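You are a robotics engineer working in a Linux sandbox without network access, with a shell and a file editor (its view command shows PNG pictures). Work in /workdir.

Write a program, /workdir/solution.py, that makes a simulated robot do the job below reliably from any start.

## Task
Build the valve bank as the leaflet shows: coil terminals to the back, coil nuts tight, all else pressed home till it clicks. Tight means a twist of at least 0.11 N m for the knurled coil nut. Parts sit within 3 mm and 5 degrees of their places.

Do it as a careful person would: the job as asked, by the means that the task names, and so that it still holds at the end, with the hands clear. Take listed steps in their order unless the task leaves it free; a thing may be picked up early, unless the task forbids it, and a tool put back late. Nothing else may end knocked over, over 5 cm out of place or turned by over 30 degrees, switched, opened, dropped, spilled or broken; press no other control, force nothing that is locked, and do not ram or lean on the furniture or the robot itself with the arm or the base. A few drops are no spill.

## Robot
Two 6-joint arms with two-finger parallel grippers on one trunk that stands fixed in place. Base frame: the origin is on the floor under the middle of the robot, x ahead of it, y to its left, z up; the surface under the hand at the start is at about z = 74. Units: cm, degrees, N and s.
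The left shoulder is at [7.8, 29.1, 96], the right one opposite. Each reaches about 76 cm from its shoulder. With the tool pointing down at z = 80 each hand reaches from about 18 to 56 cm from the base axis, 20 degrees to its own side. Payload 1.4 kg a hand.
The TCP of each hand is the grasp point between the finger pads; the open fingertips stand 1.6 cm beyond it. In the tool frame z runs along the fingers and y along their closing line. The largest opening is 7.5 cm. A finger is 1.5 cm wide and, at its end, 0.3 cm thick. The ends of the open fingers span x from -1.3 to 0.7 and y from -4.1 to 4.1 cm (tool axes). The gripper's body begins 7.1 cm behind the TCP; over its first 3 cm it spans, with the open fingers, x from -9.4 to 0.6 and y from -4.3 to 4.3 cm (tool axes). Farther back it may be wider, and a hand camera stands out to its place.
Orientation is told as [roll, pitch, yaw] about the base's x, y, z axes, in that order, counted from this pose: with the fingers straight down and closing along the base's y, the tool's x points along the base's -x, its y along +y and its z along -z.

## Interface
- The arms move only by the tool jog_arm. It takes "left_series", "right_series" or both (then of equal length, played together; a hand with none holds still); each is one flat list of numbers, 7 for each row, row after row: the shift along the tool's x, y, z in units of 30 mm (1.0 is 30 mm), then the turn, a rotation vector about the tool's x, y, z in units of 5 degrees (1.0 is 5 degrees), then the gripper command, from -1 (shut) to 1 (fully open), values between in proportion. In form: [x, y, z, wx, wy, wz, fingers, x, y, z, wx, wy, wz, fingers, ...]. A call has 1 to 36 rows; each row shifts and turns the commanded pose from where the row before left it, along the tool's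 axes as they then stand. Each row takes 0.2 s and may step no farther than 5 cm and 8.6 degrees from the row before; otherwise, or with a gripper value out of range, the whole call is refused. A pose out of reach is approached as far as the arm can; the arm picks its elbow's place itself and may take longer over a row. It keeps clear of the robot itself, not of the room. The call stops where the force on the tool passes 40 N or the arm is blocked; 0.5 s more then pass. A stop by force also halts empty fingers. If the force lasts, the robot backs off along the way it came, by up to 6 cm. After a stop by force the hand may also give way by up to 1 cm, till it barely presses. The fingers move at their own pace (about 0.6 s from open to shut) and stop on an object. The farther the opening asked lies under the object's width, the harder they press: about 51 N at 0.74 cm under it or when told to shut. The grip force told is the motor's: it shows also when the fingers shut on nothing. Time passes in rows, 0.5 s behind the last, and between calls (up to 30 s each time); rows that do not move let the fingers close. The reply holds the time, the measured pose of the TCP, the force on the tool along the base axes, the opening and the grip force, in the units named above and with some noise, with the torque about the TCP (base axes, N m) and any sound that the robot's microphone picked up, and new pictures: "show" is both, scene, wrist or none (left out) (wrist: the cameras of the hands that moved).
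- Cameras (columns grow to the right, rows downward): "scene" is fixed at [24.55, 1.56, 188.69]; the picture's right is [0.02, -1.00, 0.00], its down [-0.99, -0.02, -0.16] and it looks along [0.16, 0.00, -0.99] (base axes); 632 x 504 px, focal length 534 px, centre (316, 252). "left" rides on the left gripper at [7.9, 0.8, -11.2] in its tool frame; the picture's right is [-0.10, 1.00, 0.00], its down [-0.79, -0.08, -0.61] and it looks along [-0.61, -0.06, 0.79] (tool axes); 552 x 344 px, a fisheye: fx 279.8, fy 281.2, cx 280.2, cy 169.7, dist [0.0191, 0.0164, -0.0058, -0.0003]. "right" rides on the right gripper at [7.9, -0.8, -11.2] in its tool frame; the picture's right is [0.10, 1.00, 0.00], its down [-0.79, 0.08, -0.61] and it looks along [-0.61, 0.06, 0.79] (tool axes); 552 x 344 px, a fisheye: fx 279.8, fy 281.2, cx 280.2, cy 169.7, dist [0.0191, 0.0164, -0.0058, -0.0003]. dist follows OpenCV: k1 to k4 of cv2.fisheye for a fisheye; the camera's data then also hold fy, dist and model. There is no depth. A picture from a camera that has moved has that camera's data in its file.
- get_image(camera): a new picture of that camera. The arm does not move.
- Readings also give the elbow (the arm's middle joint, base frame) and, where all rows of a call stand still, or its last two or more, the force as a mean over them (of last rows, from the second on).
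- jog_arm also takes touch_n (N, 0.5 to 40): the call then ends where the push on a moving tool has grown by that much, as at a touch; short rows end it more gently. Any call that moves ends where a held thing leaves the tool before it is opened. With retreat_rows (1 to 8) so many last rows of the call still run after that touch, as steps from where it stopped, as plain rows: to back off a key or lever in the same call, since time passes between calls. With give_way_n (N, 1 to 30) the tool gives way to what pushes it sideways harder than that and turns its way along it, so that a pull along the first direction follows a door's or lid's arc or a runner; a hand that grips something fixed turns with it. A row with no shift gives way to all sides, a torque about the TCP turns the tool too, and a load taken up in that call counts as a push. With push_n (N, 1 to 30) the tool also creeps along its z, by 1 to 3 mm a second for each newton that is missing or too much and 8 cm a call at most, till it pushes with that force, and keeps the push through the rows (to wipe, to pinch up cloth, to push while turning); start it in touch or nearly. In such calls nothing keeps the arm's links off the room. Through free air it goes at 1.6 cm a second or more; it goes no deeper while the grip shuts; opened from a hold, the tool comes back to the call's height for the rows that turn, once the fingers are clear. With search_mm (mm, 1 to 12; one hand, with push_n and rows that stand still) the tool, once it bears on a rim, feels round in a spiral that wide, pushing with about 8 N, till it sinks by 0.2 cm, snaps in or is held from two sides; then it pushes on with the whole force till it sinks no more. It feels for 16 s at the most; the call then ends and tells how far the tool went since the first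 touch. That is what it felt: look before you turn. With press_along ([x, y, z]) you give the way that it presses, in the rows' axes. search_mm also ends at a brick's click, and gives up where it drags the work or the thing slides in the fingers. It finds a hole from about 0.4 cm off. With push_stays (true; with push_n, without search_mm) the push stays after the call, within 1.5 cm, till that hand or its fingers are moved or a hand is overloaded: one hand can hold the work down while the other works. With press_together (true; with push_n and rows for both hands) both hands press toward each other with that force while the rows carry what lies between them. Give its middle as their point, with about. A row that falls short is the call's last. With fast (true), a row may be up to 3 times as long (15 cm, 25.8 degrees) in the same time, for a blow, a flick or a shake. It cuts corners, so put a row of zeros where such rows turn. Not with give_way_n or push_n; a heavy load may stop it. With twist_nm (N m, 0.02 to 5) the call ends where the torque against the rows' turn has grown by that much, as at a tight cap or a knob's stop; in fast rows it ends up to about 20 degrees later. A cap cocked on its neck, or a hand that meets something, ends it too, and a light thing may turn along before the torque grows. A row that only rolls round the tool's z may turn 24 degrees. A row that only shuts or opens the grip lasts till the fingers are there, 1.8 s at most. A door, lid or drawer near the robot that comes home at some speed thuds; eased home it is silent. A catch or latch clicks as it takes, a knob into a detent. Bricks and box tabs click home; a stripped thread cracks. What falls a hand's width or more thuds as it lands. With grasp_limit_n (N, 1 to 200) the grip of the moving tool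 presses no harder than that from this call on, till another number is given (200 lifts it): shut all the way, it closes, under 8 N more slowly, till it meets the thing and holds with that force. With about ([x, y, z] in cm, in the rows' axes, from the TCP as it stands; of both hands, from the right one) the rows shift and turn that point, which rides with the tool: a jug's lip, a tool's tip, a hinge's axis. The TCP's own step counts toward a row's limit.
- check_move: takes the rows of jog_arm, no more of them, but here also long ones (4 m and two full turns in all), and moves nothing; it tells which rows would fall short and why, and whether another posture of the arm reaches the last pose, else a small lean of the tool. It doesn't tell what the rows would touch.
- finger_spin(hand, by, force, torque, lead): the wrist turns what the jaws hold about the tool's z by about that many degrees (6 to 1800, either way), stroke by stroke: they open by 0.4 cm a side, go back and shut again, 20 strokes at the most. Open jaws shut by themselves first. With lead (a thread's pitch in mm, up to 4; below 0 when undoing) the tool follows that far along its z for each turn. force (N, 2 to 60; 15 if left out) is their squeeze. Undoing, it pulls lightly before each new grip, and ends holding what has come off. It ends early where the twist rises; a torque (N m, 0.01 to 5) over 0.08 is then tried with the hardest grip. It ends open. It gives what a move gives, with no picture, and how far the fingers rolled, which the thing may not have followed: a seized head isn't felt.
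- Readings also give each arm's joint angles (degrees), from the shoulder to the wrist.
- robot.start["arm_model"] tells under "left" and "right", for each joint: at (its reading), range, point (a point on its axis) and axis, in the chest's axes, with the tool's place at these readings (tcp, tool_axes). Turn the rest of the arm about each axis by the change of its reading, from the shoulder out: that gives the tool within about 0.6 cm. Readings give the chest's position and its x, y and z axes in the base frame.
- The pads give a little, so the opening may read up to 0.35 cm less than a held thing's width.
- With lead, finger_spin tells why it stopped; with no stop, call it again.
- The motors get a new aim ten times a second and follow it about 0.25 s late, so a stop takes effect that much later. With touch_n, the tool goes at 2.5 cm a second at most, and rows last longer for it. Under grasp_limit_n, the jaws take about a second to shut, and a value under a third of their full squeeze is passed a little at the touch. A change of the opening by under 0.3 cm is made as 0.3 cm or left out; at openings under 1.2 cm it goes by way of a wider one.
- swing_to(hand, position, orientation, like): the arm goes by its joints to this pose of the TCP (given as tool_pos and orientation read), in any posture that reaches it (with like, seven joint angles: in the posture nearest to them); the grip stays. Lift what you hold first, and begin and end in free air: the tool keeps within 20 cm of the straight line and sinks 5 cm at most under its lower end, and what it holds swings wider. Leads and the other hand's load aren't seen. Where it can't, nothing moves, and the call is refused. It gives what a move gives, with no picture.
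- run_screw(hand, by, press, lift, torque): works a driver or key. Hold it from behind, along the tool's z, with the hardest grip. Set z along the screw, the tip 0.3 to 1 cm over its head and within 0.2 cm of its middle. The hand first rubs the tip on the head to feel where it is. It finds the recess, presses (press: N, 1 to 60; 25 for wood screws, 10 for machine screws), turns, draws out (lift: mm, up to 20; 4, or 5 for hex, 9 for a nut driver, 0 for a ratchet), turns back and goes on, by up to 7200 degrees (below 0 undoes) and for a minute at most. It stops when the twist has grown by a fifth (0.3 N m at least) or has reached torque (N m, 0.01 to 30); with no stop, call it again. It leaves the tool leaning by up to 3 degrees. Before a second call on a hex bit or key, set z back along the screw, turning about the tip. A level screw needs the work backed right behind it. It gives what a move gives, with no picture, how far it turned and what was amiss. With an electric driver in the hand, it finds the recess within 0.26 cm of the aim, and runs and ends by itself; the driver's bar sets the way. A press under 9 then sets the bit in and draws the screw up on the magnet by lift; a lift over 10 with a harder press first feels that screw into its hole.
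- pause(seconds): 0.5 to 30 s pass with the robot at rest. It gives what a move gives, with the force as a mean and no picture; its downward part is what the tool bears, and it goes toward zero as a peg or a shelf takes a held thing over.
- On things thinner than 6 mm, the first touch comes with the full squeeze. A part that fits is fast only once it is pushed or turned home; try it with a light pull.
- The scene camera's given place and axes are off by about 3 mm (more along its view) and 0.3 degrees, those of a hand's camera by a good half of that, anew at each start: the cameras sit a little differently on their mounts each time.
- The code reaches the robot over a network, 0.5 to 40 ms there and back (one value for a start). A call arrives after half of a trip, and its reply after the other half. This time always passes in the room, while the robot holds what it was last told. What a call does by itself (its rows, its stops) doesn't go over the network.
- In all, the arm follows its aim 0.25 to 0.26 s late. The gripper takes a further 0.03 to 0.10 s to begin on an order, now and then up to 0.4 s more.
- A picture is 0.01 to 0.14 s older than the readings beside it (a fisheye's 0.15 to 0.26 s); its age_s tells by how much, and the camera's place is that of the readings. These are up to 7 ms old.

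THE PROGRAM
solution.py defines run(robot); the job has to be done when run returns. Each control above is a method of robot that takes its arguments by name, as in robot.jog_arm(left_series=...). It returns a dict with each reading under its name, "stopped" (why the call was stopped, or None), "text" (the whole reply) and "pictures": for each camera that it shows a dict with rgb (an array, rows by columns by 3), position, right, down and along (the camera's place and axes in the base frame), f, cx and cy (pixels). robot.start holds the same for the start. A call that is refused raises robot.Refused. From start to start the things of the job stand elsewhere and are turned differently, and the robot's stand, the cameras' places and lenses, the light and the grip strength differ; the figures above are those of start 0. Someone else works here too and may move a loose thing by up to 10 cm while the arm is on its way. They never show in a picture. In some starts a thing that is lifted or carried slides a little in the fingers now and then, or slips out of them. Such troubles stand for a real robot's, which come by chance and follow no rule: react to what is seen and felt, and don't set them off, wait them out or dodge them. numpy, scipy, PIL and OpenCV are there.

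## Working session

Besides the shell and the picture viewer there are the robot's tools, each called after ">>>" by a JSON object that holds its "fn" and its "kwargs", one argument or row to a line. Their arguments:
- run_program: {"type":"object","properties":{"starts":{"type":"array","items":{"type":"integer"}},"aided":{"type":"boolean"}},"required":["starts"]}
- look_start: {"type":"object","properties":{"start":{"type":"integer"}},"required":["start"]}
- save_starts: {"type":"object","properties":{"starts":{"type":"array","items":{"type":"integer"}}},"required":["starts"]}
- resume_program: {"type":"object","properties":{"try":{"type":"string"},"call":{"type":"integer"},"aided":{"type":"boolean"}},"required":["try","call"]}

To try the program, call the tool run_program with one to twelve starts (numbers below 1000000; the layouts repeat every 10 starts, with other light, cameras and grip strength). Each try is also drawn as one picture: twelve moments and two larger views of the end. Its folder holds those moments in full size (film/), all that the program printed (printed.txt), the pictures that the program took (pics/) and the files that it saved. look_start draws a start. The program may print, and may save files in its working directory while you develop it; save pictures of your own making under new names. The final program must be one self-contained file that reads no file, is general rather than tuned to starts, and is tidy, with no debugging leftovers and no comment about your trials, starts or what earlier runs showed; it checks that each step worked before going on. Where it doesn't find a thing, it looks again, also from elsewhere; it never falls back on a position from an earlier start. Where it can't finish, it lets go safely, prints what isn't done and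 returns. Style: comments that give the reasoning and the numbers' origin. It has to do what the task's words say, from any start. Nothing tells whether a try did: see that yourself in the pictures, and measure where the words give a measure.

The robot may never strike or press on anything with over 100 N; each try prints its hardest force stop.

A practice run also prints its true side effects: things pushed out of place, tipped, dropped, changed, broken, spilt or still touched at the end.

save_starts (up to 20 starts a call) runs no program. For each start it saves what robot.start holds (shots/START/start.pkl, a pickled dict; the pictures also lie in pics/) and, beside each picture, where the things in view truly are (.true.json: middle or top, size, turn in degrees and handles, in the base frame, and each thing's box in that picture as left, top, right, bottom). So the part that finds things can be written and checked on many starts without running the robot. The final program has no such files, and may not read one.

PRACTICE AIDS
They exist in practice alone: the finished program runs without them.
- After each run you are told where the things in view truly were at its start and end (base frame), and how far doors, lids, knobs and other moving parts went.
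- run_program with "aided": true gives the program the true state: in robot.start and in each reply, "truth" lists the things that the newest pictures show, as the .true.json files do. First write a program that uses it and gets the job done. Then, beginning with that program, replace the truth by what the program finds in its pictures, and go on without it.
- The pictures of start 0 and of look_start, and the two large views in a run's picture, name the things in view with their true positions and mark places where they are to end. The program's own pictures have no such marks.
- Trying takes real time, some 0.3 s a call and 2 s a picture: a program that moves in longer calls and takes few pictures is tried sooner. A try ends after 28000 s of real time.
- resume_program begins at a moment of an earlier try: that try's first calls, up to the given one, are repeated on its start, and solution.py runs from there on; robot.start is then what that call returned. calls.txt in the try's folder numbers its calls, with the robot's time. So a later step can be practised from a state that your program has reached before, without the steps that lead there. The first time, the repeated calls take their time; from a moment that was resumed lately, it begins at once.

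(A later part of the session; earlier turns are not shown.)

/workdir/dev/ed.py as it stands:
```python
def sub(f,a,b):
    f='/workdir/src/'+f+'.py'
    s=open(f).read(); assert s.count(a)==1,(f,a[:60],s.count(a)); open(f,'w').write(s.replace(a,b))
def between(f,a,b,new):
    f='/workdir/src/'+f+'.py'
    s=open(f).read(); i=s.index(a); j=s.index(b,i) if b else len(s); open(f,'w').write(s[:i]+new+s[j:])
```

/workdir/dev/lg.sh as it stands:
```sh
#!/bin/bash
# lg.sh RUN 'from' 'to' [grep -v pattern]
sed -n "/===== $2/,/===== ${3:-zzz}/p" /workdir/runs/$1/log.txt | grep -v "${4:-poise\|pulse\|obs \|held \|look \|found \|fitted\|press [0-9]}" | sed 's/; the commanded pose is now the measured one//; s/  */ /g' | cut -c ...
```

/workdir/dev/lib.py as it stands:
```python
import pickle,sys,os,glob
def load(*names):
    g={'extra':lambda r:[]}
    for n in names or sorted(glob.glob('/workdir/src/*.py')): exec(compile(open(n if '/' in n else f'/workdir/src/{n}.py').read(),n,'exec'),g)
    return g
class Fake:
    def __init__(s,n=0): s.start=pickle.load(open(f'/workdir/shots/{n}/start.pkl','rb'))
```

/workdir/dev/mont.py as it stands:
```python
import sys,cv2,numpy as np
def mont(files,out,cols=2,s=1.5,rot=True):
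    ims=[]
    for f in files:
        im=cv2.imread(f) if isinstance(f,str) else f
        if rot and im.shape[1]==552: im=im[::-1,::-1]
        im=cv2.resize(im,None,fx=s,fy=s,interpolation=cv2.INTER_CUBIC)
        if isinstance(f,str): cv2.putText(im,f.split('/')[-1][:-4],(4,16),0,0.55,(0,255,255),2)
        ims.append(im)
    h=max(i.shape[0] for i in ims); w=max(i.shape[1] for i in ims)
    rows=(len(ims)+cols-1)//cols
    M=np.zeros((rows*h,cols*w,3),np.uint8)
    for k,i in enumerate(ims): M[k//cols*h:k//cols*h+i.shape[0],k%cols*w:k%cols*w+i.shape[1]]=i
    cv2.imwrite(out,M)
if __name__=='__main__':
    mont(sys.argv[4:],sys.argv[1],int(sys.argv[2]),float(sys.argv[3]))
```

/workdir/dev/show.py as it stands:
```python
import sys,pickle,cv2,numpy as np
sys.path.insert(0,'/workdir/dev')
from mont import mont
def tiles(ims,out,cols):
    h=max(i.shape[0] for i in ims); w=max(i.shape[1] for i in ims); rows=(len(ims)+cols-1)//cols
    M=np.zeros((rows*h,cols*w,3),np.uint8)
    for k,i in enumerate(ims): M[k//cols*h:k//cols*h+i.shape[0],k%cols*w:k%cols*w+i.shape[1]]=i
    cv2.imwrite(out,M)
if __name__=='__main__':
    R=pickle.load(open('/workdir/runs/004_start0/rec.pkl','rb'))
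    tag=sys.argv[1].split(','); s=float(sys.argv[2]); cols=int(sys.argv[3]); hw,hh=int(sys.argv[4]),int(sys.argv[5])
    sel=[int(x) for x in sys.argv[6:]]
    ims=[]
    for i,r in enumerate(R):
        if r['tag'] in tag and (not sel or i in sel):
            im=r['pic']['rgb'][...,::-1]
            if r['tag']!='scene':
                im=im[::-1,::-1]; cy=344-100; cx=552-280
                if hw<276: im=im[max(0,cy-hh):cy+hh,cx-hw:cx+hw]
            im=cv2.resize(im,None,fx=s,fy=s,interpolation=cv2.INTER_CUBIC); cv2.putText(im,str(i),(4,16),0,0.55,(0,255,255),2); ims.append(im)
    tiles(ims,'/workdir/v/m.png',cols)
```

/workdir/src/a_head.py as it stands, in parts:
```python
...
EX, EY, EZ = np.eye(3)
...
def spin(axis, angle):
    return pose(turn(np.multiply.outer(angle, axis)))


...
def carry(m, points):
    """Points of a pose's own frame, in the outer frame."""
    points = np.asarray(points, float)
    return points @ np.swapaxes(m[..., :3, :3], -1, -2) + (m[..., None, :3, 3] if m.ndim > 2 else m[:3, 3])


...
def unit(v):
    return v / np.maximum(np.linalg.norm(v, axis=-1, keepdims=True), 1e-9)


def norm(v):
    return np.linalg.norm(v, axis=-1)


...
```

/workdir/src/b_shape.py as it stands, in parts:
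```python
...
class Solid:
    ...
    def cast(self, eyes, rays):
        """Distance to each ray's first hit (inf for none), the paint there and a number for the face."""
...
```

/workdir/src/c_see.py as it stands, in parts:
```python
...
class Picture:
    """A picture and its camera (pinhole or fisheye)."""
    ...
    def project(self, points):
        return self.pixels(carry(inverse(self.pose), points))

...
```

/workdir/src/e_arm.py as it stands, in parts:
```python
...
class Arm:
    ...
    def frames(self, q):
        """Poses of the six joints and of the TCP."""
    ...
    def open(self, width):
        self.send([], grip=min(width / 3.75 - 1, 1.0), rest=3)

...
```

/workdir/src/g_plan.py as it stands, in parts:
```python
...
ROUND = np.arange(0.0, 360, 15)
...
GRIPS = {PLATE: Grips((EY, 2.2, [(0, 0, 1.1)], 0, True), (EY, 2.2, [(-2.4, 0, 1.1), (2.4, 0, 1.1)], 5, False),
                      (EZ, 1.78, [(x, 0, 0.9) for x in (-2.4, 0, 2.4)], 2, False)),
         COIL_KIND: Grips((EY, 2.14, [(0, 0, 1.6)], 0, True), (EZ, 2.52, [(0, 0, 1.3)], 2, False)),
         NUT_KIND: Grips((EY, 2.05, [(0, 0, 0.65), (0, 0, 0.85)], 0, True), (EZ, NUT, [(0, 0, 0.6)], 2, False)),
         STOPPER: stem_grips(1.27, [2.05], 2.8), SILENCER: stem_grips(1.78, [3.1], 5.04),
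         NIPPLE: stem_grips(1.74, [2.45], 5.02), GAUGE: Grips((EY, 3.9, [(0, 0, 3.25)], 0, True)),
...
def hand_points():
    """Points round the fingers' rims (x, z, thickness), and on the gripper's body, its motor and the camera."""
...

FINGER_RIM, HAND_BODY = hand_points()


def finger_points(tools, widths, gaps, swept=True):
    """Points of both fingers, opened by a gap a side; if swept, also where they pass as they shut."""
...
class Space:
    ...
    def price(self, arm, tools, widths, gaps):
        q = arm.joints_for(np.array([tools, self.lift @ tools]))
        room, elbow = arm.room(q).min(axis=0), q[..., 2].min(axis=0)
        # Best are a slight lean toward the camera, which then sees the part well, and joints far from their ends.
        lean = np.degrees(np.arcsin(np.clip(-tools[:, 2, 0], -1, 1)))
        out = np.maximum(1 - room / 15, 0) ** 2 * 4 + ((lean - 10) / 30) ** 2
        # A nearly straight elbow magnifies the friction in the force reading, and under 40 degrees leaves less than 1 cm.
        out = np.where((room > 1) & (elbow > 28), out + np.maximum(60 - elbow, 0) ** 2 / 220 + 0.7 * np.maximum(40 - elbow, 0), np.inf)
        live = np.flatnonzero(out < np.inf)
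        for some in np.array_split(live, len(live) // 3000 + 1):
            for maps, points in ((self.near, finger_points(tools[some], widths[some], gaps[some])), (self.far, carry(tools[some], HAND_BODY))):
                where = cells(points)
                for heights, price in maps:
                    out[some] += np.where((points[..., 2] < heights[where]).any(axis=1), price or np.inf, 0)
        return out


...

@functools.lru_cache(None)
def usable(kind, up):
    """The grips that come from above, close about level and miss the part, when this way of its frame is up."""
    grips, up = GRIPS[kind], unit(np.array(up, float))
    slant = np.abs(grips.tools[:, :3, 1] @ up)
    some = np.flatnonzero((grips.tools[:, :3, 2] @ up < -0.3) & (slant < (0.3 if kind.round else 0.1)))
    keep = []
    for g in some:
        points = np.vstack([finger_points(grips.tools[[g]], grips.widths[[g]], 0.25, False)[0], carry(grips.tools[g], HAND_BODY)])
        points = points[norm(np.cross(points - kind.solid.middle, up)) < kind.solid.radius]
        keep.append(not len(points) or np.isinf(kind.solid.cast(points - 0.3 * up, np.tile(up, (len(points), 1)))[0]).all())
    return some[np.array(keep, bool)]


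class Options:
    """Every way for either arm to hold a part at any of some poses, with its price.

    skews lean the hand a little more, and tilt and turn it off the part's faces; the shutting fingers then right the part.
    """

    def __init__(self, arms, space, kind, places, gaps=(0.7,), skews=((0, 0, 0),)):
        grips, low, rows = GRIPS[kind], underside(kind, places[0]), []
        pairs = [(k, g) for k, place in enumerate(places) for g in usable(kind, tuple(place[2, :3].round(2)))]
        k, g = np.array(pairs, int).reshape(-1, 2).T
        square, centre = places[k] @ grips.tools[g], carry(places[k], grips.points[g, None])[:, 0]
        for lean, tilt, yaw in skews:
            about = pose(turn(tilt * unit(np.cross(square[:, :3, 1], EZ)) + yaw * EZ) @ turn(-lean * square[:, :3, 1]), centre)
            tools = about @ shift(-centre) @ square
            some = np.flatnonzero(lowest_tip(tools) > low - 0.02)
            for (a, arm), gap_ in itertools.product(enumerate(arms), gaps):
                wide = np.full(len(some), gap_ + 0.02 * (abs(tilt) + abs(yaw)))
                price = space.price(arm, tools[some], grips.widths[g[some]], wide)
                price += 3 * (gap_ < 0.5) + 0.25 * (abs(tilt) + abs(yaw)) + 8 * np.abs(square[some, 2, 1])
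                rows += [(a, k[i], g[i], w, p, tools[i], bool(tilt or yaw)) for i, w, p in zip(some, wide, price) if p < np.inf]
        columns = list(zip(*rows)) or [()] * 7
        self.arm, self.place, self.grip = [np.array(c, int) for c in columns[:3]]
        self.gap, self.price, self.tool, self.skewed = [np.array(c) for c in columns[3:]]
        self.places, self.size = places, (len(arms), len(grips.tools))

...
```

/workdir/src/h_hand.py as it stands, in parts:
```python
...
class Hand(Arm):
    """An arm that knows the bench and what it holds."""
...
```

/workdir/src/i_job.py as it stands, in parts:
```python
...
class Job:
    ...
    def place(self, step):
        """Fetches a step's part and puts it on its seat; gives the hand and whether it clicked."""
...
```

```bash
cd /workdir && W=170 dev/lg.sh 022_start7 'orange valve' 'plate' 'fitted\|press [0-9]\|later\|found \|obs ' | head -100
```

```text
===== orange valve 560.9 611.4 364
 pick orange valve L [75.28 24.78 75.1 ] lean 55.0 yaw -21.31 w 0.78 $ 7.03 51.31 False False
 look 48 pick orange valve 643.6
 find orange valve 1.71 [-0.82 0.41 -0. ] 1
 pick orange valve L [75.19 25.03 75.1 ] lean 55.0 yaw -20.87 w 0.78 $ 6.85 51.14 False False
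 look 49 pick orange valve 648.4
 poise 0.44 [ 0.66 0.34 0. 0.1 -0.65 0.43] [ 0.1 -0.1 -0.27 -0.06 -0.11 -0.07]
 pulse [-1.3 1.06 0.08] [-0.01 0.03 -0.11 -0.92 1.53 0.04] [1.53 1.56 1.07 2.14 1.33 1.09]
 poise 0.69 [ 0.27 -0.09 0. -0.78 0.21 -0.77] [ 0.01 -0.11 -0.14 -0.44 -0.53 0.02]
 pulse [-0.81 -0.18 -0.22] [-0.03 0.04 -0.1 -0.68 -0.44 -0.11] [1.6 1.41 1.13 2.14 1.33 1.09]
 poise 0.93 [ 0.11 0.1 0. -0.4 0.71 -0.44] [ 0.03 -0.13 -0.15 -0.18 0.21 -0.13]
 lower 1.03 0.86 [-0.04 0.46 0.52 -0.32 0.05 -0.01] [-1.62 1.45]
 poise 0.11 [ 0.14 0.14 0. -0.42 0.75 -0.44] [ 0.01 -0.08 -0.25 -0.05 -0.1 -0.01]
 poise 0.98 [ 0.36 0.15 0. -0.46 -0.09 -0.39] [ 0.02 1.91 -1.07 -1.4 -0.06 -0.02]
 pulse [-1.3 0.55 -0.08] [ 0.02 0.07 -0.43 -1.5 0.66 -0.24] [1.49 1.41 1.04 2.14 1.27 1.09]
 poise 1.64 [-0.16 -0.03 0. -0.56 1.17 -1.09] [-0.02 -0.13 0.18 0.12 -0.17 0.15]
 pulse [ 0.71 -0.13 -0.15] [-0.02 0.02 0. 0.82 -0.15 -0.16] [1.49 1.4 1.03 2.08 1.27 1.09]
 poise 1.35 [ 0.05 0.04 0. -0.4 0.52 -1.03] [ 0.02 -0.08 -0.25 -0.19 -0.03 -0.01]
 lower 1.45 1.2 [-0.05 0.59 0.29 -0.32 0.04 -0. ] [-1.62 1.5 ]
 poise 0.69 [ 0.06 0.1 0. -0.39 0.6 -0.97] [-0. -0.05 0.05 -0.29 -0.01 -0.03]
 lower 0.89 0.74 [-0.05 0.11 0.18 -0.24 0.12 -0.03] [-1.62 1.5 ]
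 poise 0.7 [ 0.02 0.17 0. -0.42 0.71 -0.97] [ 0.02 -0. -0.31 -0.04 -0.08 -0.03]
 lower 1.0 0.83 [ 0.02 0.22 -0.05 -0.03 -0. 0. ] [-1.62 1.5 ]
 poise 0.69 [ 0.02 0.18 0. -0.42 0.72 -0.96] [ 0. 0.04 -0.45 0.02 -0.06 -0.02]
 lower 1.09 0.9 [-0.02 0.22 0.06 -0.21 0.05 -0.02] [-1.62 1.5 ]
 poise 0.69 [-0.05 0.15 0. -0.38 0.83 -0.98] [ 0.01 -0.18 0.03 -0.21 -0.06 -0.01]
 lower 1.19 0.99 [-0.01 0.2 0.2 -0.3 0.01 -0.01] [-1.62 1.5 ]
 poise 0.59 [-0.08 0.09 0. -0.37 0.91 -1. ] [-0.07 0.04 -0.05 -0.28 -0.03 -0.04]
 lower 1.09 0.9 [ 0.01 0.13 0.12 -0.17 0. -0.01] [-1.62 1.5 ]
 poise 0.59 [-0.08 0.07 0. -0.37 0.91 -1.01] [-0.01 0.05 -0.45 0.02 -0.06 -0.02]
 lower 1.09 0.91 [-0.06 0.3 -0.21 -0.03 0.03 -0.01] [-1.62 1.5 ]
 poise 0.6 [-0.11 0.16 0. -0.36 0.98 -0.94] [ 0.01 0.16 -0.33 -0.09 -0.01 -0.02]
 lower 1.1 0.91 [-0.02 0.12 0.11 -0.11 0.05 -0.01] [-1.62 1.5 ]
 poise 0.61 [-0.11 0.16 0. -0.38 0.99 -0.97] [-0. 0.07 -0.13 -0.18 -0.05 -0.02]
 lower 1.11 0.92 [-0.04 0.22 0.04 -0.16 0.03 0.01] [-1.62 1.5 ]
 poise 0.56 [-0.15 0.21 0. -0.39 1.08 -0.94] [ 0.01 0.03 -0.07 -0.21 -0.06 -0.02]
 pulse [ 0.88 0.56 -0. ] [-0.06 -0.11 0.18 -0.04 0.22 -0.01] [1.49 1.4 1.03 2.59 1.46 1.09]
 touch False 0.59 1.16
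 grasp orange valve width 0.0 0.78 40.7 [-0.36 0.28 -0.68 -0.42 1.87 -1.03]
SNAG orange valve Snag('the fingers missed the part') ['<lambda>', 'place', 'fetch', 'grasp']
 look 50 survey
 pick orange valve L [75.46 25.19 75.1 ] lean 55.0 yaw -15.31 w 0.78 $ 7.14 51.43 False False
 look 51 pick orange valve 729.1
 find orange valve 1.9 [-0.82 0. -0. ] 1
 pick orange valve L [75.28 25.13 75.1 ] lean 55.0 yaw -15.24 w 0.78 $ 6.89 51.19 False False
 look 52 pick orange valve 733.4
 poise 0.41 [ 0.47 0.24 0. -0.11 -0.22 0.21] [ 0.03 0.09 -0.44 0.08 -0.08 -0.02]
 pulse [-1.23 0.74 -0. ] [-0.02 -0.07 0.14 -1.69 0.8 -0.01] [1.24 1.4 1.03 2.59 1.42 1.09]
 poise 0.88 [ 0.03 0.05 0. -0.48 1.03 -0.43] [ 0.02 0.04 -0.4 0.34 -0.12 -0.01]
 lower 0.98 0.81 [-0.04 0.82 0.19 -0.11 0.06 0.02] [-1.62 1.56]
 poise -0.03 [ 0.08 0.03 0. -0.53 1.05 -0.48] [-0. -0.03 -0.25 -0.12 -0.06 -0.02]
 poise 0.83 [ 0.27 -0.03 0. -0.52 0.5 -0.46] [-0.06 1.96 0.22 -0.72 0.04 -0.01]
 pulse [-1.1 0. -0.17] [ 0.06 -0.25 0.18 -0.83 0.02 -0.21] [1.38 1.4 1.01 2.59 1.42 1.09]
 poise 1.25 [ 0.1 -0.08 0. -0.32 1.01 -0.65] [-0.06 0.25 -0.44 -0.37 -0.08 0.02]
 lower 1.35 1.12 [-0.09 0.57 0.12 -0.28 0.07 0.02] [-1.62 1.61]
 poise 0.73 [ 0.14 0.07 0. -0.35 1.16 -0.57] [ 0.05 0.22 -0.47 -0.01 -0.06 0.01]
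 pulse [-0.44 0.27 -0.11] [-0.03 0.11 -0.3 -0.01 0.19 -0.1 ] [1.62 1.4 1.02 2.59 1.46 1.09]
 poise 0.81 [ 0.05 0.06 0. -0.36 1.28 -0.76] [ 0.03 -0.12 0.04 -0.53 0.02 -0.02]
 lower 1.01 0.84 [-0.03 0.22 0.13 -0.17 -0.07 0.02] [-1.62 1.61]
 poise 0.72 [ 0.1 0.09 0. -0.32 1.29 -0.68] [-0.02 0.28 -0.45 -0.09 -0.05 -0.01]
 lower 1.02 0.84 [-0.01 0.33 -0.24 -0.04 0.04 -0. ] [-1.62 1.61]
 poise 0.7 [ 0.07 0.06 0. -0.32 1.37 -0.73] [-0.04 0.28 -0.5 -0.04 -0.03 -0.01]
 lower 1.1 0.91 [-0.02 0.34 -0.29 0.01 0.01 0.01] [-1.62 1.61]
 poise 1.23 [-0.13 0. 0. -0.32 1.62 -0.78] [-0.02 0.05 -0.35 -0.05 -0.09 -0.01]
 lower 1.73 1.43 [-0.03 0.83 -0.09 -0.26 -0.02 -0. ] [-1.62 1.61]
 poise 0.59 [-0.14 0.05 0. -0.3 1.79 -0.77] [ 0.01 0.26 -0.44 -0.07 -0.1 -0. ]
 lower 1.09 0.9 [-0.01 0.4 -0.38 0.01 0. -0. ] [-1.62 1.61]
 poise 0.58 [-0.2 0.08 0. -0.27 1.89 -0.71] [ 0. 0.22 -0.35 -0.11 -0.01 -0.03]
 lower 1.08 0.89 [-0. 0.23 -0.1 -0.01 0.01 0.01] [-1.62 1.61]
 poise 0.58 [-0.22 0.14 0. -0.28 1.9 -0.69] [ 0.05 0.13 -0.15 -0.21 -0.08 0.01]
 pulse [ 1.19 0.35 -0.09] [ 0.07 -0.13 0.22 -0.02 0.05 -0.17] [1.62 1.4 0.97 3.2 1.63 1.09]
 poise 0.58 [-0.19 0.05 0. -0.17 1.8 -0.9 ] [-0.07 0.13 -0.48 1.11 0.25 0.07]
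 lower 1.08 0.89 [-0.03 0.27 -0.1 -0.09 0.01 -0. ] [-1.62 1.61]
 poise 0.56 [-0.19 0.1 0. -0.19 1.88 -0.87] [ 0.02 0.27 -0.48 -0.02 -0.08 -0.03]
 lower 1.06 0.87 [-0.01 0.31 -0.29 0.1 0. -0.01] [-1.62 1.61]
 touch False 0.59 1.34
 landed [ 0.43 -0.08 0.73 0.19 -2.55 0.85]
SNAG orange valve Snag('a finger has landed on something') ['<lambda>', 'place', 'fetch', 'grasp']
 look 53 survey
 pick orange valve L [75.42 25.17 75.1 ] lean 55.0 yaw -15.66 w 0.78 $ 7.12 51.41 False False
 look 54 pick orange valve 809.2
 find orange valve 1.98 [-0.41 0.41 -0. ] 1
 pick orange valve L [75.55 25.22 75.1 ] lean 55.0 yaw -15.52 w 0.78 $ 7.33 51.63 False False
 look 55 pick orange valve 813.4
 poise -0.04 [0.03 0.16 0. 0.3 0.3 0.08] [ 0.05 -0.23 0.36 -0.37 0.06 -0.09]
 poise 0.68 [ 0.3 0.14 0. 0.28 -0.55 0.15] [ 0.02 2.01 -1.5 -1.04 0.18 -0.1 ]
 pulse [-1.11 0.48 0.15] [-0.03 0.09 -0.49 -0.98 0.79 0.1 ] [1.69 1.4 0.97 3.2 1.46 1.12]
 poise 1.2 [-0.11 -0.05 0. -0.2 0.43 -0.41] [ 0.03 -0.04 0.13 -0.22 -0.37 0.03]
 lower 1.3 1.07 [-0.03 0.63 0.02 -0.21 0.02 -0.01] [-1.62 1.72]
 poise 0.7 [-0.12 0.05 0. -0.19 0.58 -0.36] [ 0.06 0.2 -0.32 -0.09 -0.07 -0.01]
 lower 0.9 0.74 [ 0.02 0.15 0.1 -0.12 -0.04 0.02] [-1.62 1.72]
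 poise 0.65 [-0.13 0.06 0. -0.18 0.64 -0.31] [ 0.01 0.15 -0.28 -0.12 -0.06 -0.02]
 pulse [ 0.63 0.13 -0. ] [-0. -0.17 0.09 0.36 0.1 -0.02] [1.69 1.4 0.97 3.2 1.47 1.12]
 poise 0.67 [-0.04 0.03 0. -0.24 0.34 -0.41] [ 0. 0.22 -0.45 0.19 -0.02 0.01]
 lower 0.97 0.8 [ 0.01 0.39 -0.39 0.04 -0.1 0.01] [-1.62 1.72]
 poise 0.67 [-0.11 0.05 0. -0.21 0.39 -0.32] [ 0.01 0.18 -0.22 -0.25 -0.06 -0.03]
 lower 1.07 0.88 [-0.05 0.04 0.35 -0.27 0.03 -0. ] [-1.62 1.72]
 poise 0.64 [-0.08 0.06 0. -0.21 0.41 -0.32] [-0.03 0.21 -0.31 -0.17 -0.04 -0.01]
 lower 1.14 0.94 [-0.02 0.32 -0.18 -0.1 0. -0.01] [-1.62 1.72]
 poise 0.62 [-0.11 0.07 0. -0.2 0.5 -0.32] [-0.02 0.33 -0.54 -0.06 -0.05 -0.01]
```

```bash
cd /workdir && python3 dev/rv.py 022_start7 1.2 2 full 49 52; grep -n "orange valve" runs/022_start7/log.txt | grep -E 'pick orange|grasp' | cut -c1-170 | tail -22;  python3 - <<'E'
import pickle,numpy as np
np.set_printoptions(precision=2,suppress=True)
R=pickle.load(open('/workdir/runs/022_start7/rec.pkl','rb'))
for i in (49,52): print(R[i]['q'],R[i]['tool'],R[i]['pose'][:3,3])
E
```

```text
590:    look 58 pick orange valve 888.0
619:    grasp orange valve width 0.0 0.78 41.2 [-0.47  0.32 -0.86 -0.3   0.83  0.04]
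620:SNAG orange valve Snag('the fingers missed the part') ['<lambda>', 'place', 'fetch', 'grasp']
639:   pick orange valve L [75.55 25.04 75.1 ] lean 55.0 yaw -15.92 w 0.78 $ 7.35 51.65 False False
640:    look 60 pick orange valve 963.5
643:   pick orange valve L [75.75 25.08 75.1 ] lean 55.0 yaw -16.01 w 0.78 $ 7.74 52.04 False False
644:    look 61 pick orange valve 967.7
671:    grasp orange valve width 0.72 0.78 53.6 [-0.64  0.25 -0.43  0.1   2.07 -0.03]
672:    look 62 pick orange valve 1001.3
681:   pick orange valve L [43.03 23.87 75.1 ] lean -30.0 yaw -89.63 w 0.78 $ 1.78 23.84 False False
682:    look 64 pick orange valve 1027.5
685:   pick orange valve L [43.2  24.12 75.1 ] lean -30.0 yaw -87.96 w 0.78 $ 1.78 23.84 False False
686:    look 65 pick orange valve 1030.8
698:    grasp orange valve width 0.75 0.78 53.7 [ 0.12 -0.03  0.19 -1.64 -0.25  0.72]
699:    look 66 pick orange valve 1040.8
706:   pick orange valve R [28.2  -8.08 77.  ] lean 20.0 yaw 150.13 w 2.2 $ 0.4 0.91 True False
707:    look 68 pick orange valve 1078.3
711:   pick orange valve R [28.16 -7.54 77.  ] lean 20.0 yaw 152.4 w 2.2 $ 0.63 1.14 True False
712:    look 69 pick orange valve 1081.8
723:    grasp orange valve width 2.17 2.2 53.9 [-0.02  0.03  0.16  0.16 -0.63  0.08]
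724:    look 70 pick orange valve 1089.9
1286:SNAG coil on the orange valve Snag('the part is not where it was') ['<lambda>', 'place', 'fetch', 'grasp']
[ -4.47  72.49  46.1    3.6  -13.51  11.08] [[-0.54  0.37  0.76 74.54]
 [ 0.21  0.93 -0.3  22.14]
 [-0.82 -0.   -0.58 79.13]
 [ 0.    0.    0.    1.  ]] [61.99 27.85 79.25]
[-5.25 73.19 45.16  2.77 -8.    7.32] [[-0.55  0.27  0.79 75.09]
 [ 0.15  0.96 -0.22 22.61]
 [-0.82  0.   -0.58 79.2 ]
 [ 0.    0.    0.    1.  ]] [62.03 26.99 79.26]
```

View /workdir/v/m.png

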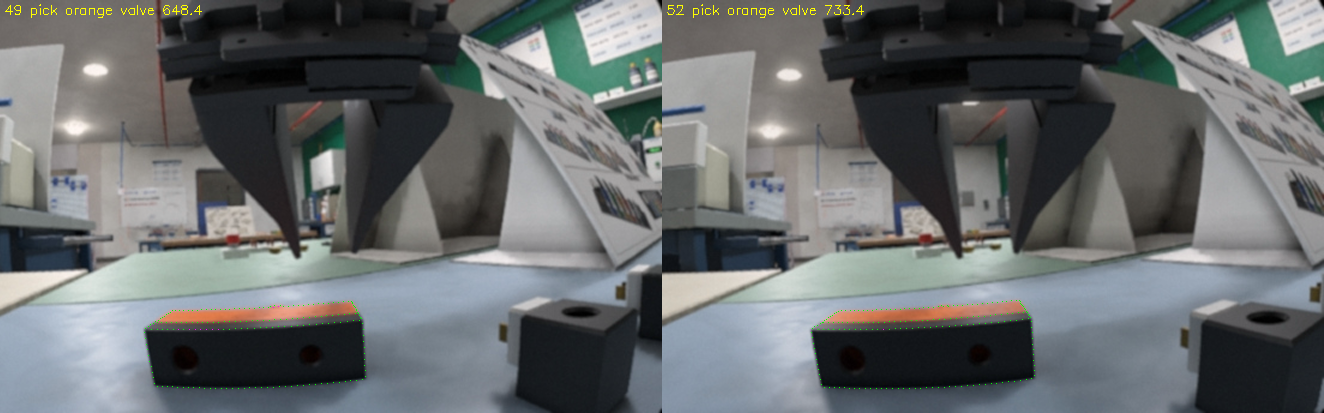

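```bash
cd /workdir && grep -h '      pull' runs/0[12]*/log.txt | cut -c1-120 | tail -50; grep -l 'pull' runs/0*/log.txt | tr '\n' ' '
```

```text
      pull 0.01 [ -0.22  -0.08   0.71  -0.81   0.65 -16.93] [-5.7, -6.8, -8.1]
      pull -0.03 [ -0.    -0.05   0.55   0.05   1.45 -41.45] [8.2, 6.6, -2.8]
      pull 0.01 [  -0.07    0.07    0.52   -2.77    1.25 -174.2 ] [5.9, 5.4, -3.8]
      pull 0.0 [-0.12 -0.12  0.49 -0.63  2.02 -9.48] [-7.7, -4.5, -12.3]
      pull -0.08 [  0.06   0.1    0.51   1.47   2.47 -87.24] [-1.5, 0.4, -4.9]
      pull 0.07 [ -0.19  -0.07   0.95  -0.61   1.28 -34.37] [-0.3, 0.0, -7.1]
      pull 0.05 [-0.13 -0.02  0.61 -0.67 -0.02 -9.39] [-3.0, -1.4, -7.3]
      pull 0.07 [-0.09 -0.29  0.53  0.03 -0.87 85.74] [-1.9, -0.9, -6.1]
      pull 0.05 [  -0.02   -0.18    0.43    0.66    0.42 -117.6 ] [0.7, -0.1, -6.4]
      pull -0.11 [  0.06   0.     0.52   0.82  -0.73 -25.03] [-1.1, -0.1, -6.4]
      pull -0.12 [  0.    -0.01   0.38   0.54   2.   -68.89] [3.5, 1.4, -6.3]
      pull -0.1 [-0.07  0.01  0.33 -1.33  2.64 58.42] [-6.1, -1.1, -10.6]
      pull -0.03 [  -0.22   -0.18    0.49   -0.23   -1.08 -100.26] [1.8, -1.2, -6.1]
      pull -0.17 [  0.05  -0.05   0.35   0.02   0.46 -24.44] [-3.2, -1.9, -7.1]
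      pull -0.28 [  0.38  -0.01   0.24   0.13   1.74 -83.8 ] [3.3, 2.7, -5.1]
      pull -0.11 [-0.09  0.09  0.39  2.72 -0.32 65.76] [-5.4, -2.2, -10.3]
      pull -1.36 [  -0.4    -0.28   -0.09   -4.86   -0.66 -161.45] [0.8, 3.2, -5.3]
      pull -0.06 [   0.38   -0.13    0.56   -0.67    0.54 -109.66] [-5.7, -4.0, -10.3]
      pull -0.1 [  0.12  -0.23   0.41  -0.34   2.19 -33.62] [2.4, 3.7, -5.0]
      pull -0.15 [ -0.09   0.07   0.44  -0.11   1.99 -64.92] [-0.3, 1.2, -6.0]
      pull 0.04 [ -0.1   -0.08   0.61  -0.6    1.16 -10.2 ] [0.1, 0.3, -4.8]
      pull 0.03 [-0.14 -0.15  0.6   0.51  2.06 50.75] [-0.2, -0.2, -5.4]
      pull 0.03 [ 0.08 -0.08  0.4  -0.44 -3.02 22.64] [-1.1, -0.6, -6.7]
      pull -0.09 [ 0.21  0.12  0.38 -0.13 -0.46 65.09] [-3.1, -0.9, -7.4]
      pull -0.08 [ 0.08  0.03  0.35  1.41 -0.36 51.17] [-1.9, -1.1, -8.1]
      pull -0.12 [  0.1   -0.04   0.31  -1.23   0.67 -54.18] [-2.6, -0.6, -8.9]
runs/014_start1/log.txt runs/014_start2/log.txt runs/020_start0/log.txt runs/020_start1/log.txt runs/020_start7/log.txt runs/020_start8/log.txt runs/022_start2/log.txt runs/022_start3/log.txt runs/022_start7/log.txt runs/022_start8/log.txt 
```

```bash
cd /workdir && cat dev/p1.py dev/p2.py; ls dev; ls shots | tr '\n' ' '
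```

```text
from lib import *
import time
G=load(); G['log']=lambda *a:None; globals().update(G)
np.set_printoptions(precision=1,suppress=True,linewidth=200)
K={k.name:k for k in VALVES+[PLATE,NIPPLE,GAUGE,COIL_KIND,NUT_KIND,STOPPER,SILENCER,MANIFOLD,RACK,LEAFLET,PLATFORM]}
def desc(t): return f"L{np.degrees(np.arcsin(-t[2,0])):.0f}y{np.degrees(np.arctan2(-t[0,1],t[1,1])):.0f}"
def setup(n):
    R=Fake(n); arms=[Hand(R,s) for s in ('left','right')]
    B=Bench.__new__(Bench); T=[Thing(K[a],m) for a,m in pickle.load(open(f'/workdir/dev/lay{n}.pkl','rb'))]
    B.manifold=T[0]; B.fixed=[t for t in T if t.kind in (MANIFOLD,RACK,LEAFLET)]+[Thing(PLATFORM,np.eye(4))]; B.loose=[t for t in T if t.kind in GRIPS]; B.built=[]
    steps=leaflet_steps()
    for s in steps: s.locate(B.manifold.pose)
    for a in arms: a.bench=B
    return arms,B,steps
if __name__=='__main__':
  for n in map(int,sys.argv[1:]):
    t0=time.time(); arms,B,steps=setup(n)
    print('== layout',n); moves=0
    for st in steps:
        kind=st.kind; th=min([t for t in B.loose if t.kind is kind],key=lambda t:norm(t.middle-st.seat[:3,3])); s=f"{kind.name[:6]} ({th.middle[0]:.0f},{th.middle[1]:.0f})"
        P=Plan(B,arms,th,st); P.total=0
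        for k in range(5):
            c=P.choose(lambda p:0,False,13)
            if c is None: s+=f' NO PLAN r={min(norm(th.middle[:2]-a.base[:2]) for a in arms):.1f} fin={P.finish.min():.1f}'; break
            pk,b,home=c; a,g=pk.arm[b],pk.grip[b]; moves+=1
            s+=f" | {'LR'[a]} w{P.grips.widths[g]:.1f} {desc(pk.tool[b])}{'S' if pk.skewed[b] else ''} ${pk.price[b]:.0f}+{P.grips.prices[g]:.0f}"
            if home: s+=f" home ${P.finish[a,g]:.0f}"; break
            e=P.stops.best(a,g,P.onward); th.pose=P.stops.places[P.stops.place[e]]; s+=f" >({th.middle[0]:.0f},{th.middle[1]:.0f}) {desc(P.stops.tool[e])} ${P.stops.price[e]:.0f}"
        B.loose.remove(th); th.pose=st.seat; B.built.append(th); st.thing=th
        if kind is NUT_KIND: s+=' strokes '+' '.join(f"{p:.0f} {desc(t)} {a}" for p,t,a in [h.stroke_pose(st) for h in arms])
        else: s+=' tap '+' '.join(f"{p:.0f} {desc(t)}" for p,t in [h.tap_pose(st) for h in arms])
        if os.environ.get('V') or 'NO' in s or k>=2 or P.total>22 : print(s)
    print('moves',moves,round(time.time()-t0))
from p1 import *
for n in map(int,sys.argv[1:]):
    arms,B,steps=setup(n); J=Job.__new__(Job); J.hands,J.bench,J.steps=arms,B,steps
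    print('== layout',n,B.manifold.pose[:2,3])
    G['log']=lambda *a:None
    for t in B.loose:
        aw=J.awkward(t); now=pick_price(arms,B.things(t),t)
        if aw or now>7:
            pk=pick_options(arms,B.things(t),t,True); pr=pk.price+GRIPS[t.kind].prices[pk.grip] if len(pk.price) else []
            print('  ',t.kind.name,t.middle,'awkward',aw,'now',round(now,1),'skewed',(round(pr.min(),1),desc(pk.tool[pr.argmin()]),pk.skewed[pr.argmin()]) if len(pr) else None)
base0.py
cal003.pkl
cal003b.pkl
cam.py
deck.py
dims.py
e1.py
e10.py
e11.py
e12.py
e2.py
e20.py
e21.py
e22.py
e23.py
e3.py
e4.py
e7.py
e8.py
e9.py
ed.py
eng.py
f1.py
f2.py
f3.py
fg.py
kin.py
lay0.pkl
lay0b.pkl
lay1.pkl
lay1b.pkl
lay2.pkl
lay2b.pkl
lay3.pkl
lay3b.pkl
lay4.pkl
lay4b.pkl
lay5.pkl
lay5b.pkl
lay6.pkl
lay6b.pkl
lay7.pkl
lay7b.pkl
lay8.pkl
lay8b.pkl
lay9.pkl
lay9b.pkl
lg.sh
lib.py
mans.pkl
masks.pkl
md.pkl
md2.pkl
mk.sh
models.py
mont.py
or.py
p1.py
p2.py
paints.pkl
pd.py
pf.py
plot.py
pr.py
rec.py
rect.py
rv.py
s1.py
s10.py
s2.py
s3.py
s4.py
s5.py
s6.py
s7.py
s8.py
s9.py
show.py
sl.py
src_v1
src_v2
st.py
t1.py
t2.py
t3.py
t4.py
t5.py
t6.py
t7.py
t8.py
undef.py
viz.py
x.py
zoom.py
0 1 10 11 12 13 14 15 16 17 18 19 2 3 4 5 6 7 8 9 
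```

```bash
cd /workdir && grep -n '      pull' runs/014*/log.txt | cut -c1-150; f=$(grep -l 'pull -1.36' runs/0*/log.txt); echo $f; grep -B32 -A14 'pull -1.36' $f | grep -v 'pulse\|obs' | cut -c1-170
```

```text
runs/022_start3/log.txt
      held 0 0.0 0.61 96 [ 0.   -0.   -0.01 -0.1   0.03 -0.  ]
      poise 1.73 [-0.1  -0.21  0.    0.81  0.51 -0.2 ] [ 0.03 -0.1  -0.21  0.03  0.01  0.01]
      poise 1.62 [-0.07 -0.04  0.    1.3   0.43  0.22] [-0.04 -0.15 -0.25  0.1   0.17  0.01]
      poise 1.63 [-0.13  0.02  0.    1.26  0.34  0.47] [ 0.09 -0.14 -0.29  0.17 -0.01  0.04]
      poise 1.52 [ 0.14  0.06  0.    1.4  -0.24  0.4 ] [-0.05 -0.16 -0.26 -0.5   0.05  0.09]
      poise 1.56 [ 0.05  0.04  0.    1.35 -0.05  0.45] [ 0.01 -0.16 -0.24 -0.28 -0.02  0.04]
      lower 1.01 1.02 [-0.11  0.88 -0.12  0.17  0.02 -0.02] [-1.7  1.4]
      poise 0.79 [-0.03  0.17  0.    1.4  -0.09  0.59] [ 0.03 -0.08 -0.3  -0.03  0.02  0.04]
      poise 0.94 [-0.11  0.01  0.    0.95 -0.02  0.55] [ 0.02 -0.12 -0.26  0.11  0.15 -0.04]
      poise 0.92 [-0.04 -0.02  0.    0.91 -0.09  0.43] [-0.03 -0.14 -0.3   0.04  0.09  0.08]
    look 96 insert nut on the blue valve 980.1
      held 0 0.0 0.6 97 [ 0.    0.    0.    0.2  -0.03  0.  ]
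      poise 0.92 [ 0.01 -0.08  0.    0.76  0.07  0.37] [-0.03 -0.18 -0.19 -0.11  0.04  0.02]
      poise 0.92 [ 0.   -0.06  0.    0.86  0.14  0.44] [-0.03 -0.11 -0.32  0.05 -0.08  0.03]
    look 97 insert nut on the blue valve 982.6
      held 0 0.0 0.6 98 [ 0.   -0.    0.    0.06 -0.    0.  ]
      poise 0.91 [-0.01 -0.07  0.    0.77  0.15  0.45] [-0.   -0.18 -0.19 -0.11 -0.02  0.04]
    entry 2 [ 0.15  0.17  0.89 -0.26 -0.88 -0.43]
      lower 2.09 2.12 [ 0.01  1.2  -0.28  0.03  0.1  -0.02] [-1.7  1.4]
      press 3 [50.94  8.3  83.65] [-1.4, -1.6, 5.9] 1.96  
      press 5 [50.95  8.36 83.67] [-3.3, -2.1, 8.1] 1.96  
      pull -1.36 [  -0.4    -0.28   -0.09   -4.86   -0.66 -161.45] [0.8, 3.2, -5.3]
    pressed nut on the blue valve True False [  -0.4    -0.28   -0.09   -4.86   -0.66 -161.45]
    look 98 check nut on the blue valve 1000.2
      fitted nut on the blue valve 0.4 0.63 125 [ 0.01  0.04  0.58 -1.15 -0.11  0.  ]
    off nut on the blue valve [ 0.01  0.04  0.58 -1.15 -0.11  0.  ] [([50.9, 7.7, 84.2], 100.0, 1)]
    stroke 7.05 165.0 15.0 60.0
    look 99 screw 1022.2
      poise 1.82 [-0.45 -0.07  0.    0.12  0.86 -0.3 ] [-0.05 -0.23 -0.36  0.13 -0.    0.02]
      poise 1.79 [-0.14 -0.07  0.    0.51 -0.02 -0.26] [-0.08 -0.38 -0.29  0.17  0.04  0.07]
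      lower 1.89 2.23 [ 0.02  2.08  0.27 -0.12 -0.01  0.01] [-1.91  1.18]
```

```bash
cd /workdir/dev && cat > w1.py <<'E'
from lib import *
G=load(); G['log']=lambda *a:None; globals().update(G)
from show import tiles
ims=[]
for n in (0,3,5):
  R=Fake(n); P=Picture(R.start['pictures']['scene'])
  for side in ('left','right'):
    h=Hand(R,side); F=h.frames(h.q); s=4
    im=cv2.resize(np.ascontiguousarray(P.rgb[...,::-1]),None,fx=s,fy=s,interpolation=cv2.INTER_CUBIC); im=(255*(im/255.)**0.6).astype(np.uint8)
    def dot(p,c):
        u,v=np.rint((P.project(p)+.5)*s).astype(int); cv2.circle(im,(int(u),int(v)),3,c,-1)
    for k in (3,4): dot(F[k][:3,3],(0,255,255))
    for z in (4,8.5,-4):
        for a in np.radians(np.arange(0,360,30)): dot(carry(F[4],[3*np.cos(a),3*np.sin(a),z]),(0,0,255) if z>5 else (0,255,0) if z>0 else (255,0,0))
    u,v=np.rint(P.project(F[4][:3,3])*s).astype(int); im=cv2.copyMakeBorder(im,250,250,250,250,0); ims.append(im[v:v+500,u:u+500].copy())
tiles(ims,'/workdir/v/m.png',3)
E
python3 w1.py
```

```text
(no output)
```

View /workdir/v/m.png

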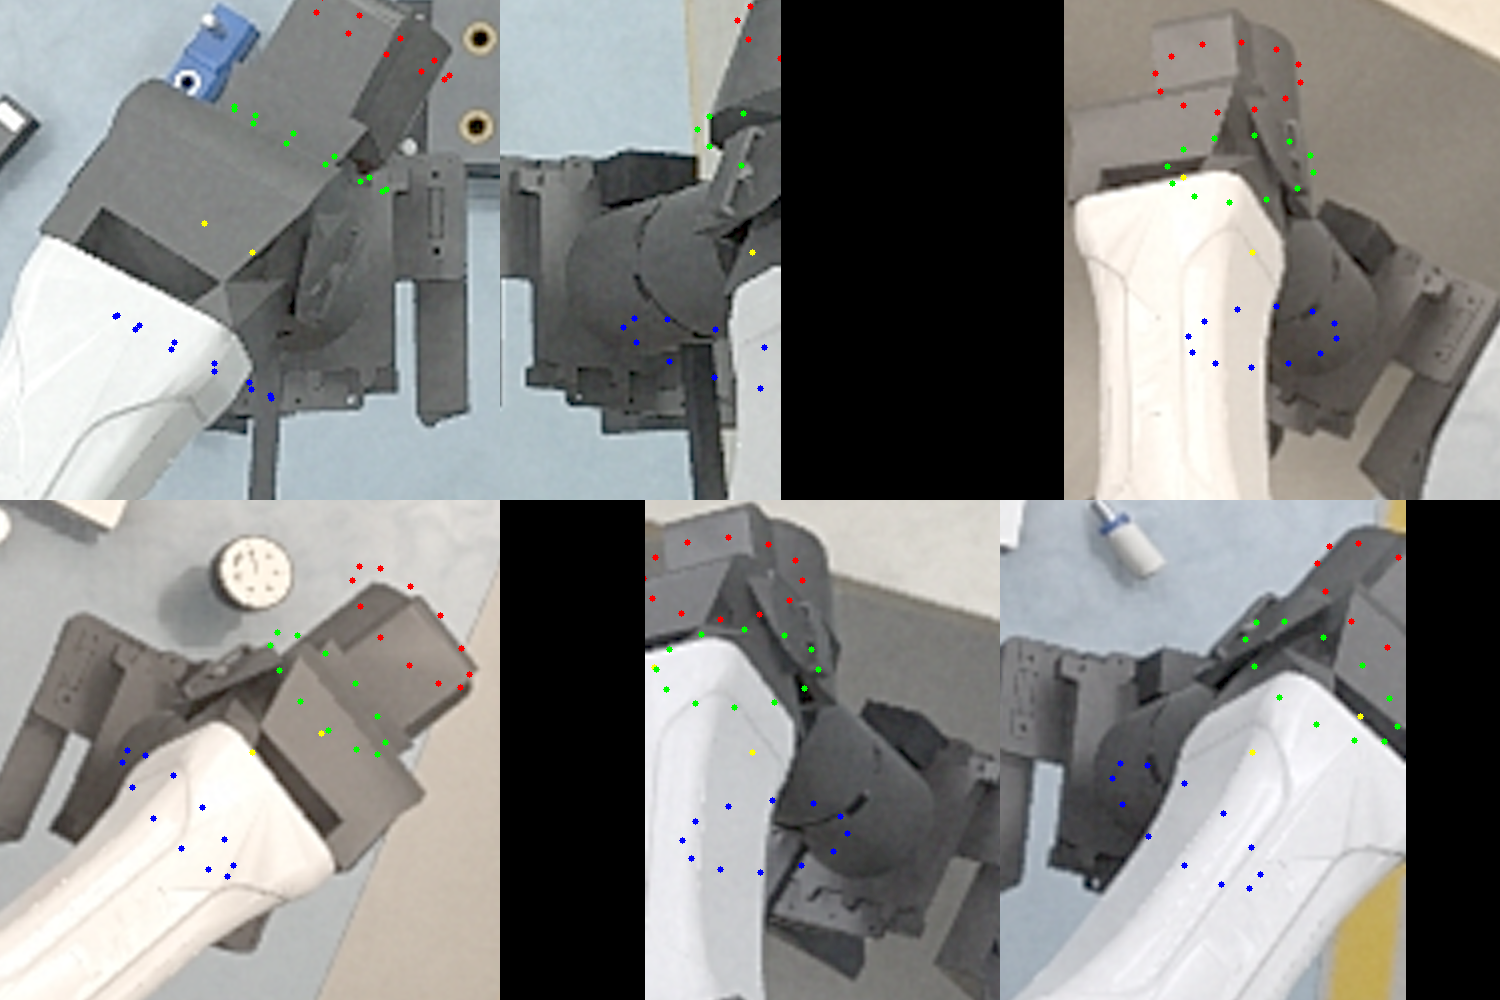

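```bash
cd /workdir && cp -r src dev/src_v3 && cat > /tmp/e.py <<'E'
from ed import *
# wrist motor, grips that pass close over the part
sub('g_plan','''FINGER_RIM, HAND_BODY = hand_points()
''','''FINGER_RIM, HAND_BODY = hand_points()
WRIST_MOTOR = carry(spin(EZ, ROUND[::3]), [(3.0, 0, 9.0)])[:, 0]      # its end, in the fifth joint's frame
''')
sub('g_plan','''            for maps, points in ((self.near, finger_points(tools[some], widths[some], gaps[some])), (self.far, carry(tools[some], HAND_BODY))):
''','''            body = np.hstack([carry(tools[some], HAND_BODY), carry(arm.frames(q[0, some])[4], WRIST_MOTOR)])
            for maps, points in ((self.near, finger_points(tools[some], widths[some], gaps[some])), (self.far, body)):
''')
sub('g_plan','''        for some in np.array_split(live, len(live) // 3000 + 1):''','''        for some in np.array_split(live, len(live) // 3000 + 1) if len(live) else []:''')
between('g_plan','''@functools.lru_cache(None)
def usable''','''class Options:''','''@functools.lru_cache(None)
def usable(kind, up):
    """The grips that come from above, close about level and miss the part, when this way of its frame is up.

    Each comes with a price, which is high if the fingers pass within 0.8 cm over the part.
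    """
    grips, up, out = GRIPS[kind], unit(np.array(up, float)), []
    slant = np.abs(grips.tools[:, :3, 1] @ up)
    for g in np.flatnonzero((grips.tools[:, :3, 2] @ up < -0.3) & (slant < (0.3 if kind.round else 0.1))):
        points = np.vstack([finger_points(grips.tools[[g]], grips.widths[[g]], 0.25, False)[0], carry(grips.tools[g], HAND_BODY)])
        points = points[norm(np.cross(points - kind.solid.middle, up)) < kind.solid.radius]
        air = kind.solid.cast(points + 30 * up, np.tile(-up, (len(points), 1)))[0].min() - 30 if len(points) else np.inf
        if air > 0.3:
            out.append((g, 8 * (air < 0.8)))
    return out


''')
sub('g_plan','''        pairs = [(k, g) for k, place in enumerate(places) for g in usable(kind, tuple(place[2, :3].round(2)))]
        k, g = np.array(pairs, int).reshape(-1, 2).T
''','''        pairs = [(k, *way) for k, place in enumerate(places) for way in usable(kind, tuple(place[2, :3].round(2)))]
        k, g, tight = np.array(pairs, int).reshape(-1, 3).T
''')
sub('g_plan','''8 * np.abs(square[some, 2, 1])''','''8 * np.abs(square[some, 2, 1]) + tight[some]''')
E
PYTHONPATH=dev python3 /tmp/e.py; cat dev/ed.py; cd dev; time python3 p1.py 0 2 7 8
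```

```text
def sub(f,a,b):
    f='/workdir/src/'+f+'.py'
    s=open(f).read(); assert s.count(a)==1,(f,a[:60],s.count(a)); open(f,'w').write(s.replace(a,b))
def between(f,a,b,new):
    f='/workdir/src/'+f+'.py'
    s=open(f).read(); i=s.index(a); j=s.index(b,i) if b else len(s); open(f,'w').write(s[:i]+new+s[j:])
== layout 0
yellow (62,2) | R w2.8 L44y78S $6+6 >(33,7) L40y-15 $1 | L w0.8 L-30y-105 $2+2 >(33,-7) L60y-60 $3 | L w2.2 L20y-150 $0+0 home $0 tap 1 L25y-90 1 L20y90
moves 29 55
== layout 2
stoppe (59,-27) NO PLAN r=52.6 fin=0.0 tap 0 L25y-45 0 L10y-0
moves 27 50
== layout 7
orange (75,25) NO PLAN r=69.5 fin=0.0 tap 6 L50y-45 1 L30y-0
stoppe (69,-57) NO PLAN r=68.7 fin=0.0 tap 2 L50y-60 0 L10y-0
moves 24 52
== layout 8
green  (46,34) | L w2.8 L-0y70 $0+0 >(35,19) L0y-30 $0 | L w0.8 L-30y-120 $2+2 >(29,6) L60y-120 $3 | R w2.2 L20y150 $0+0 home $0 tap 2 L35y-30 1 L30y-0
orange (29,29) | L w2.8 L0y-111 $2+0 >(32,16) L0y45 $0 | R w0.8 L-30y-45 $2+2 >(36,10) L60y90 $3 | R w2.2 L20y-0 $0+0 home $0 tap 3 L50y-45 1 L30y-0
plate (68,7) NO PLAN r=66.6 fin=0.1 tap inf L-20y-0 0 L10y-0
nut (70,-56) NO PLAN r=69.3 fin=1.0 strokes 19 L50y-15 60.0 6 L10y90 165.0
moves 29 59
real	3m36.652s
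user	4m10.557s
sys	0m17.308s
```

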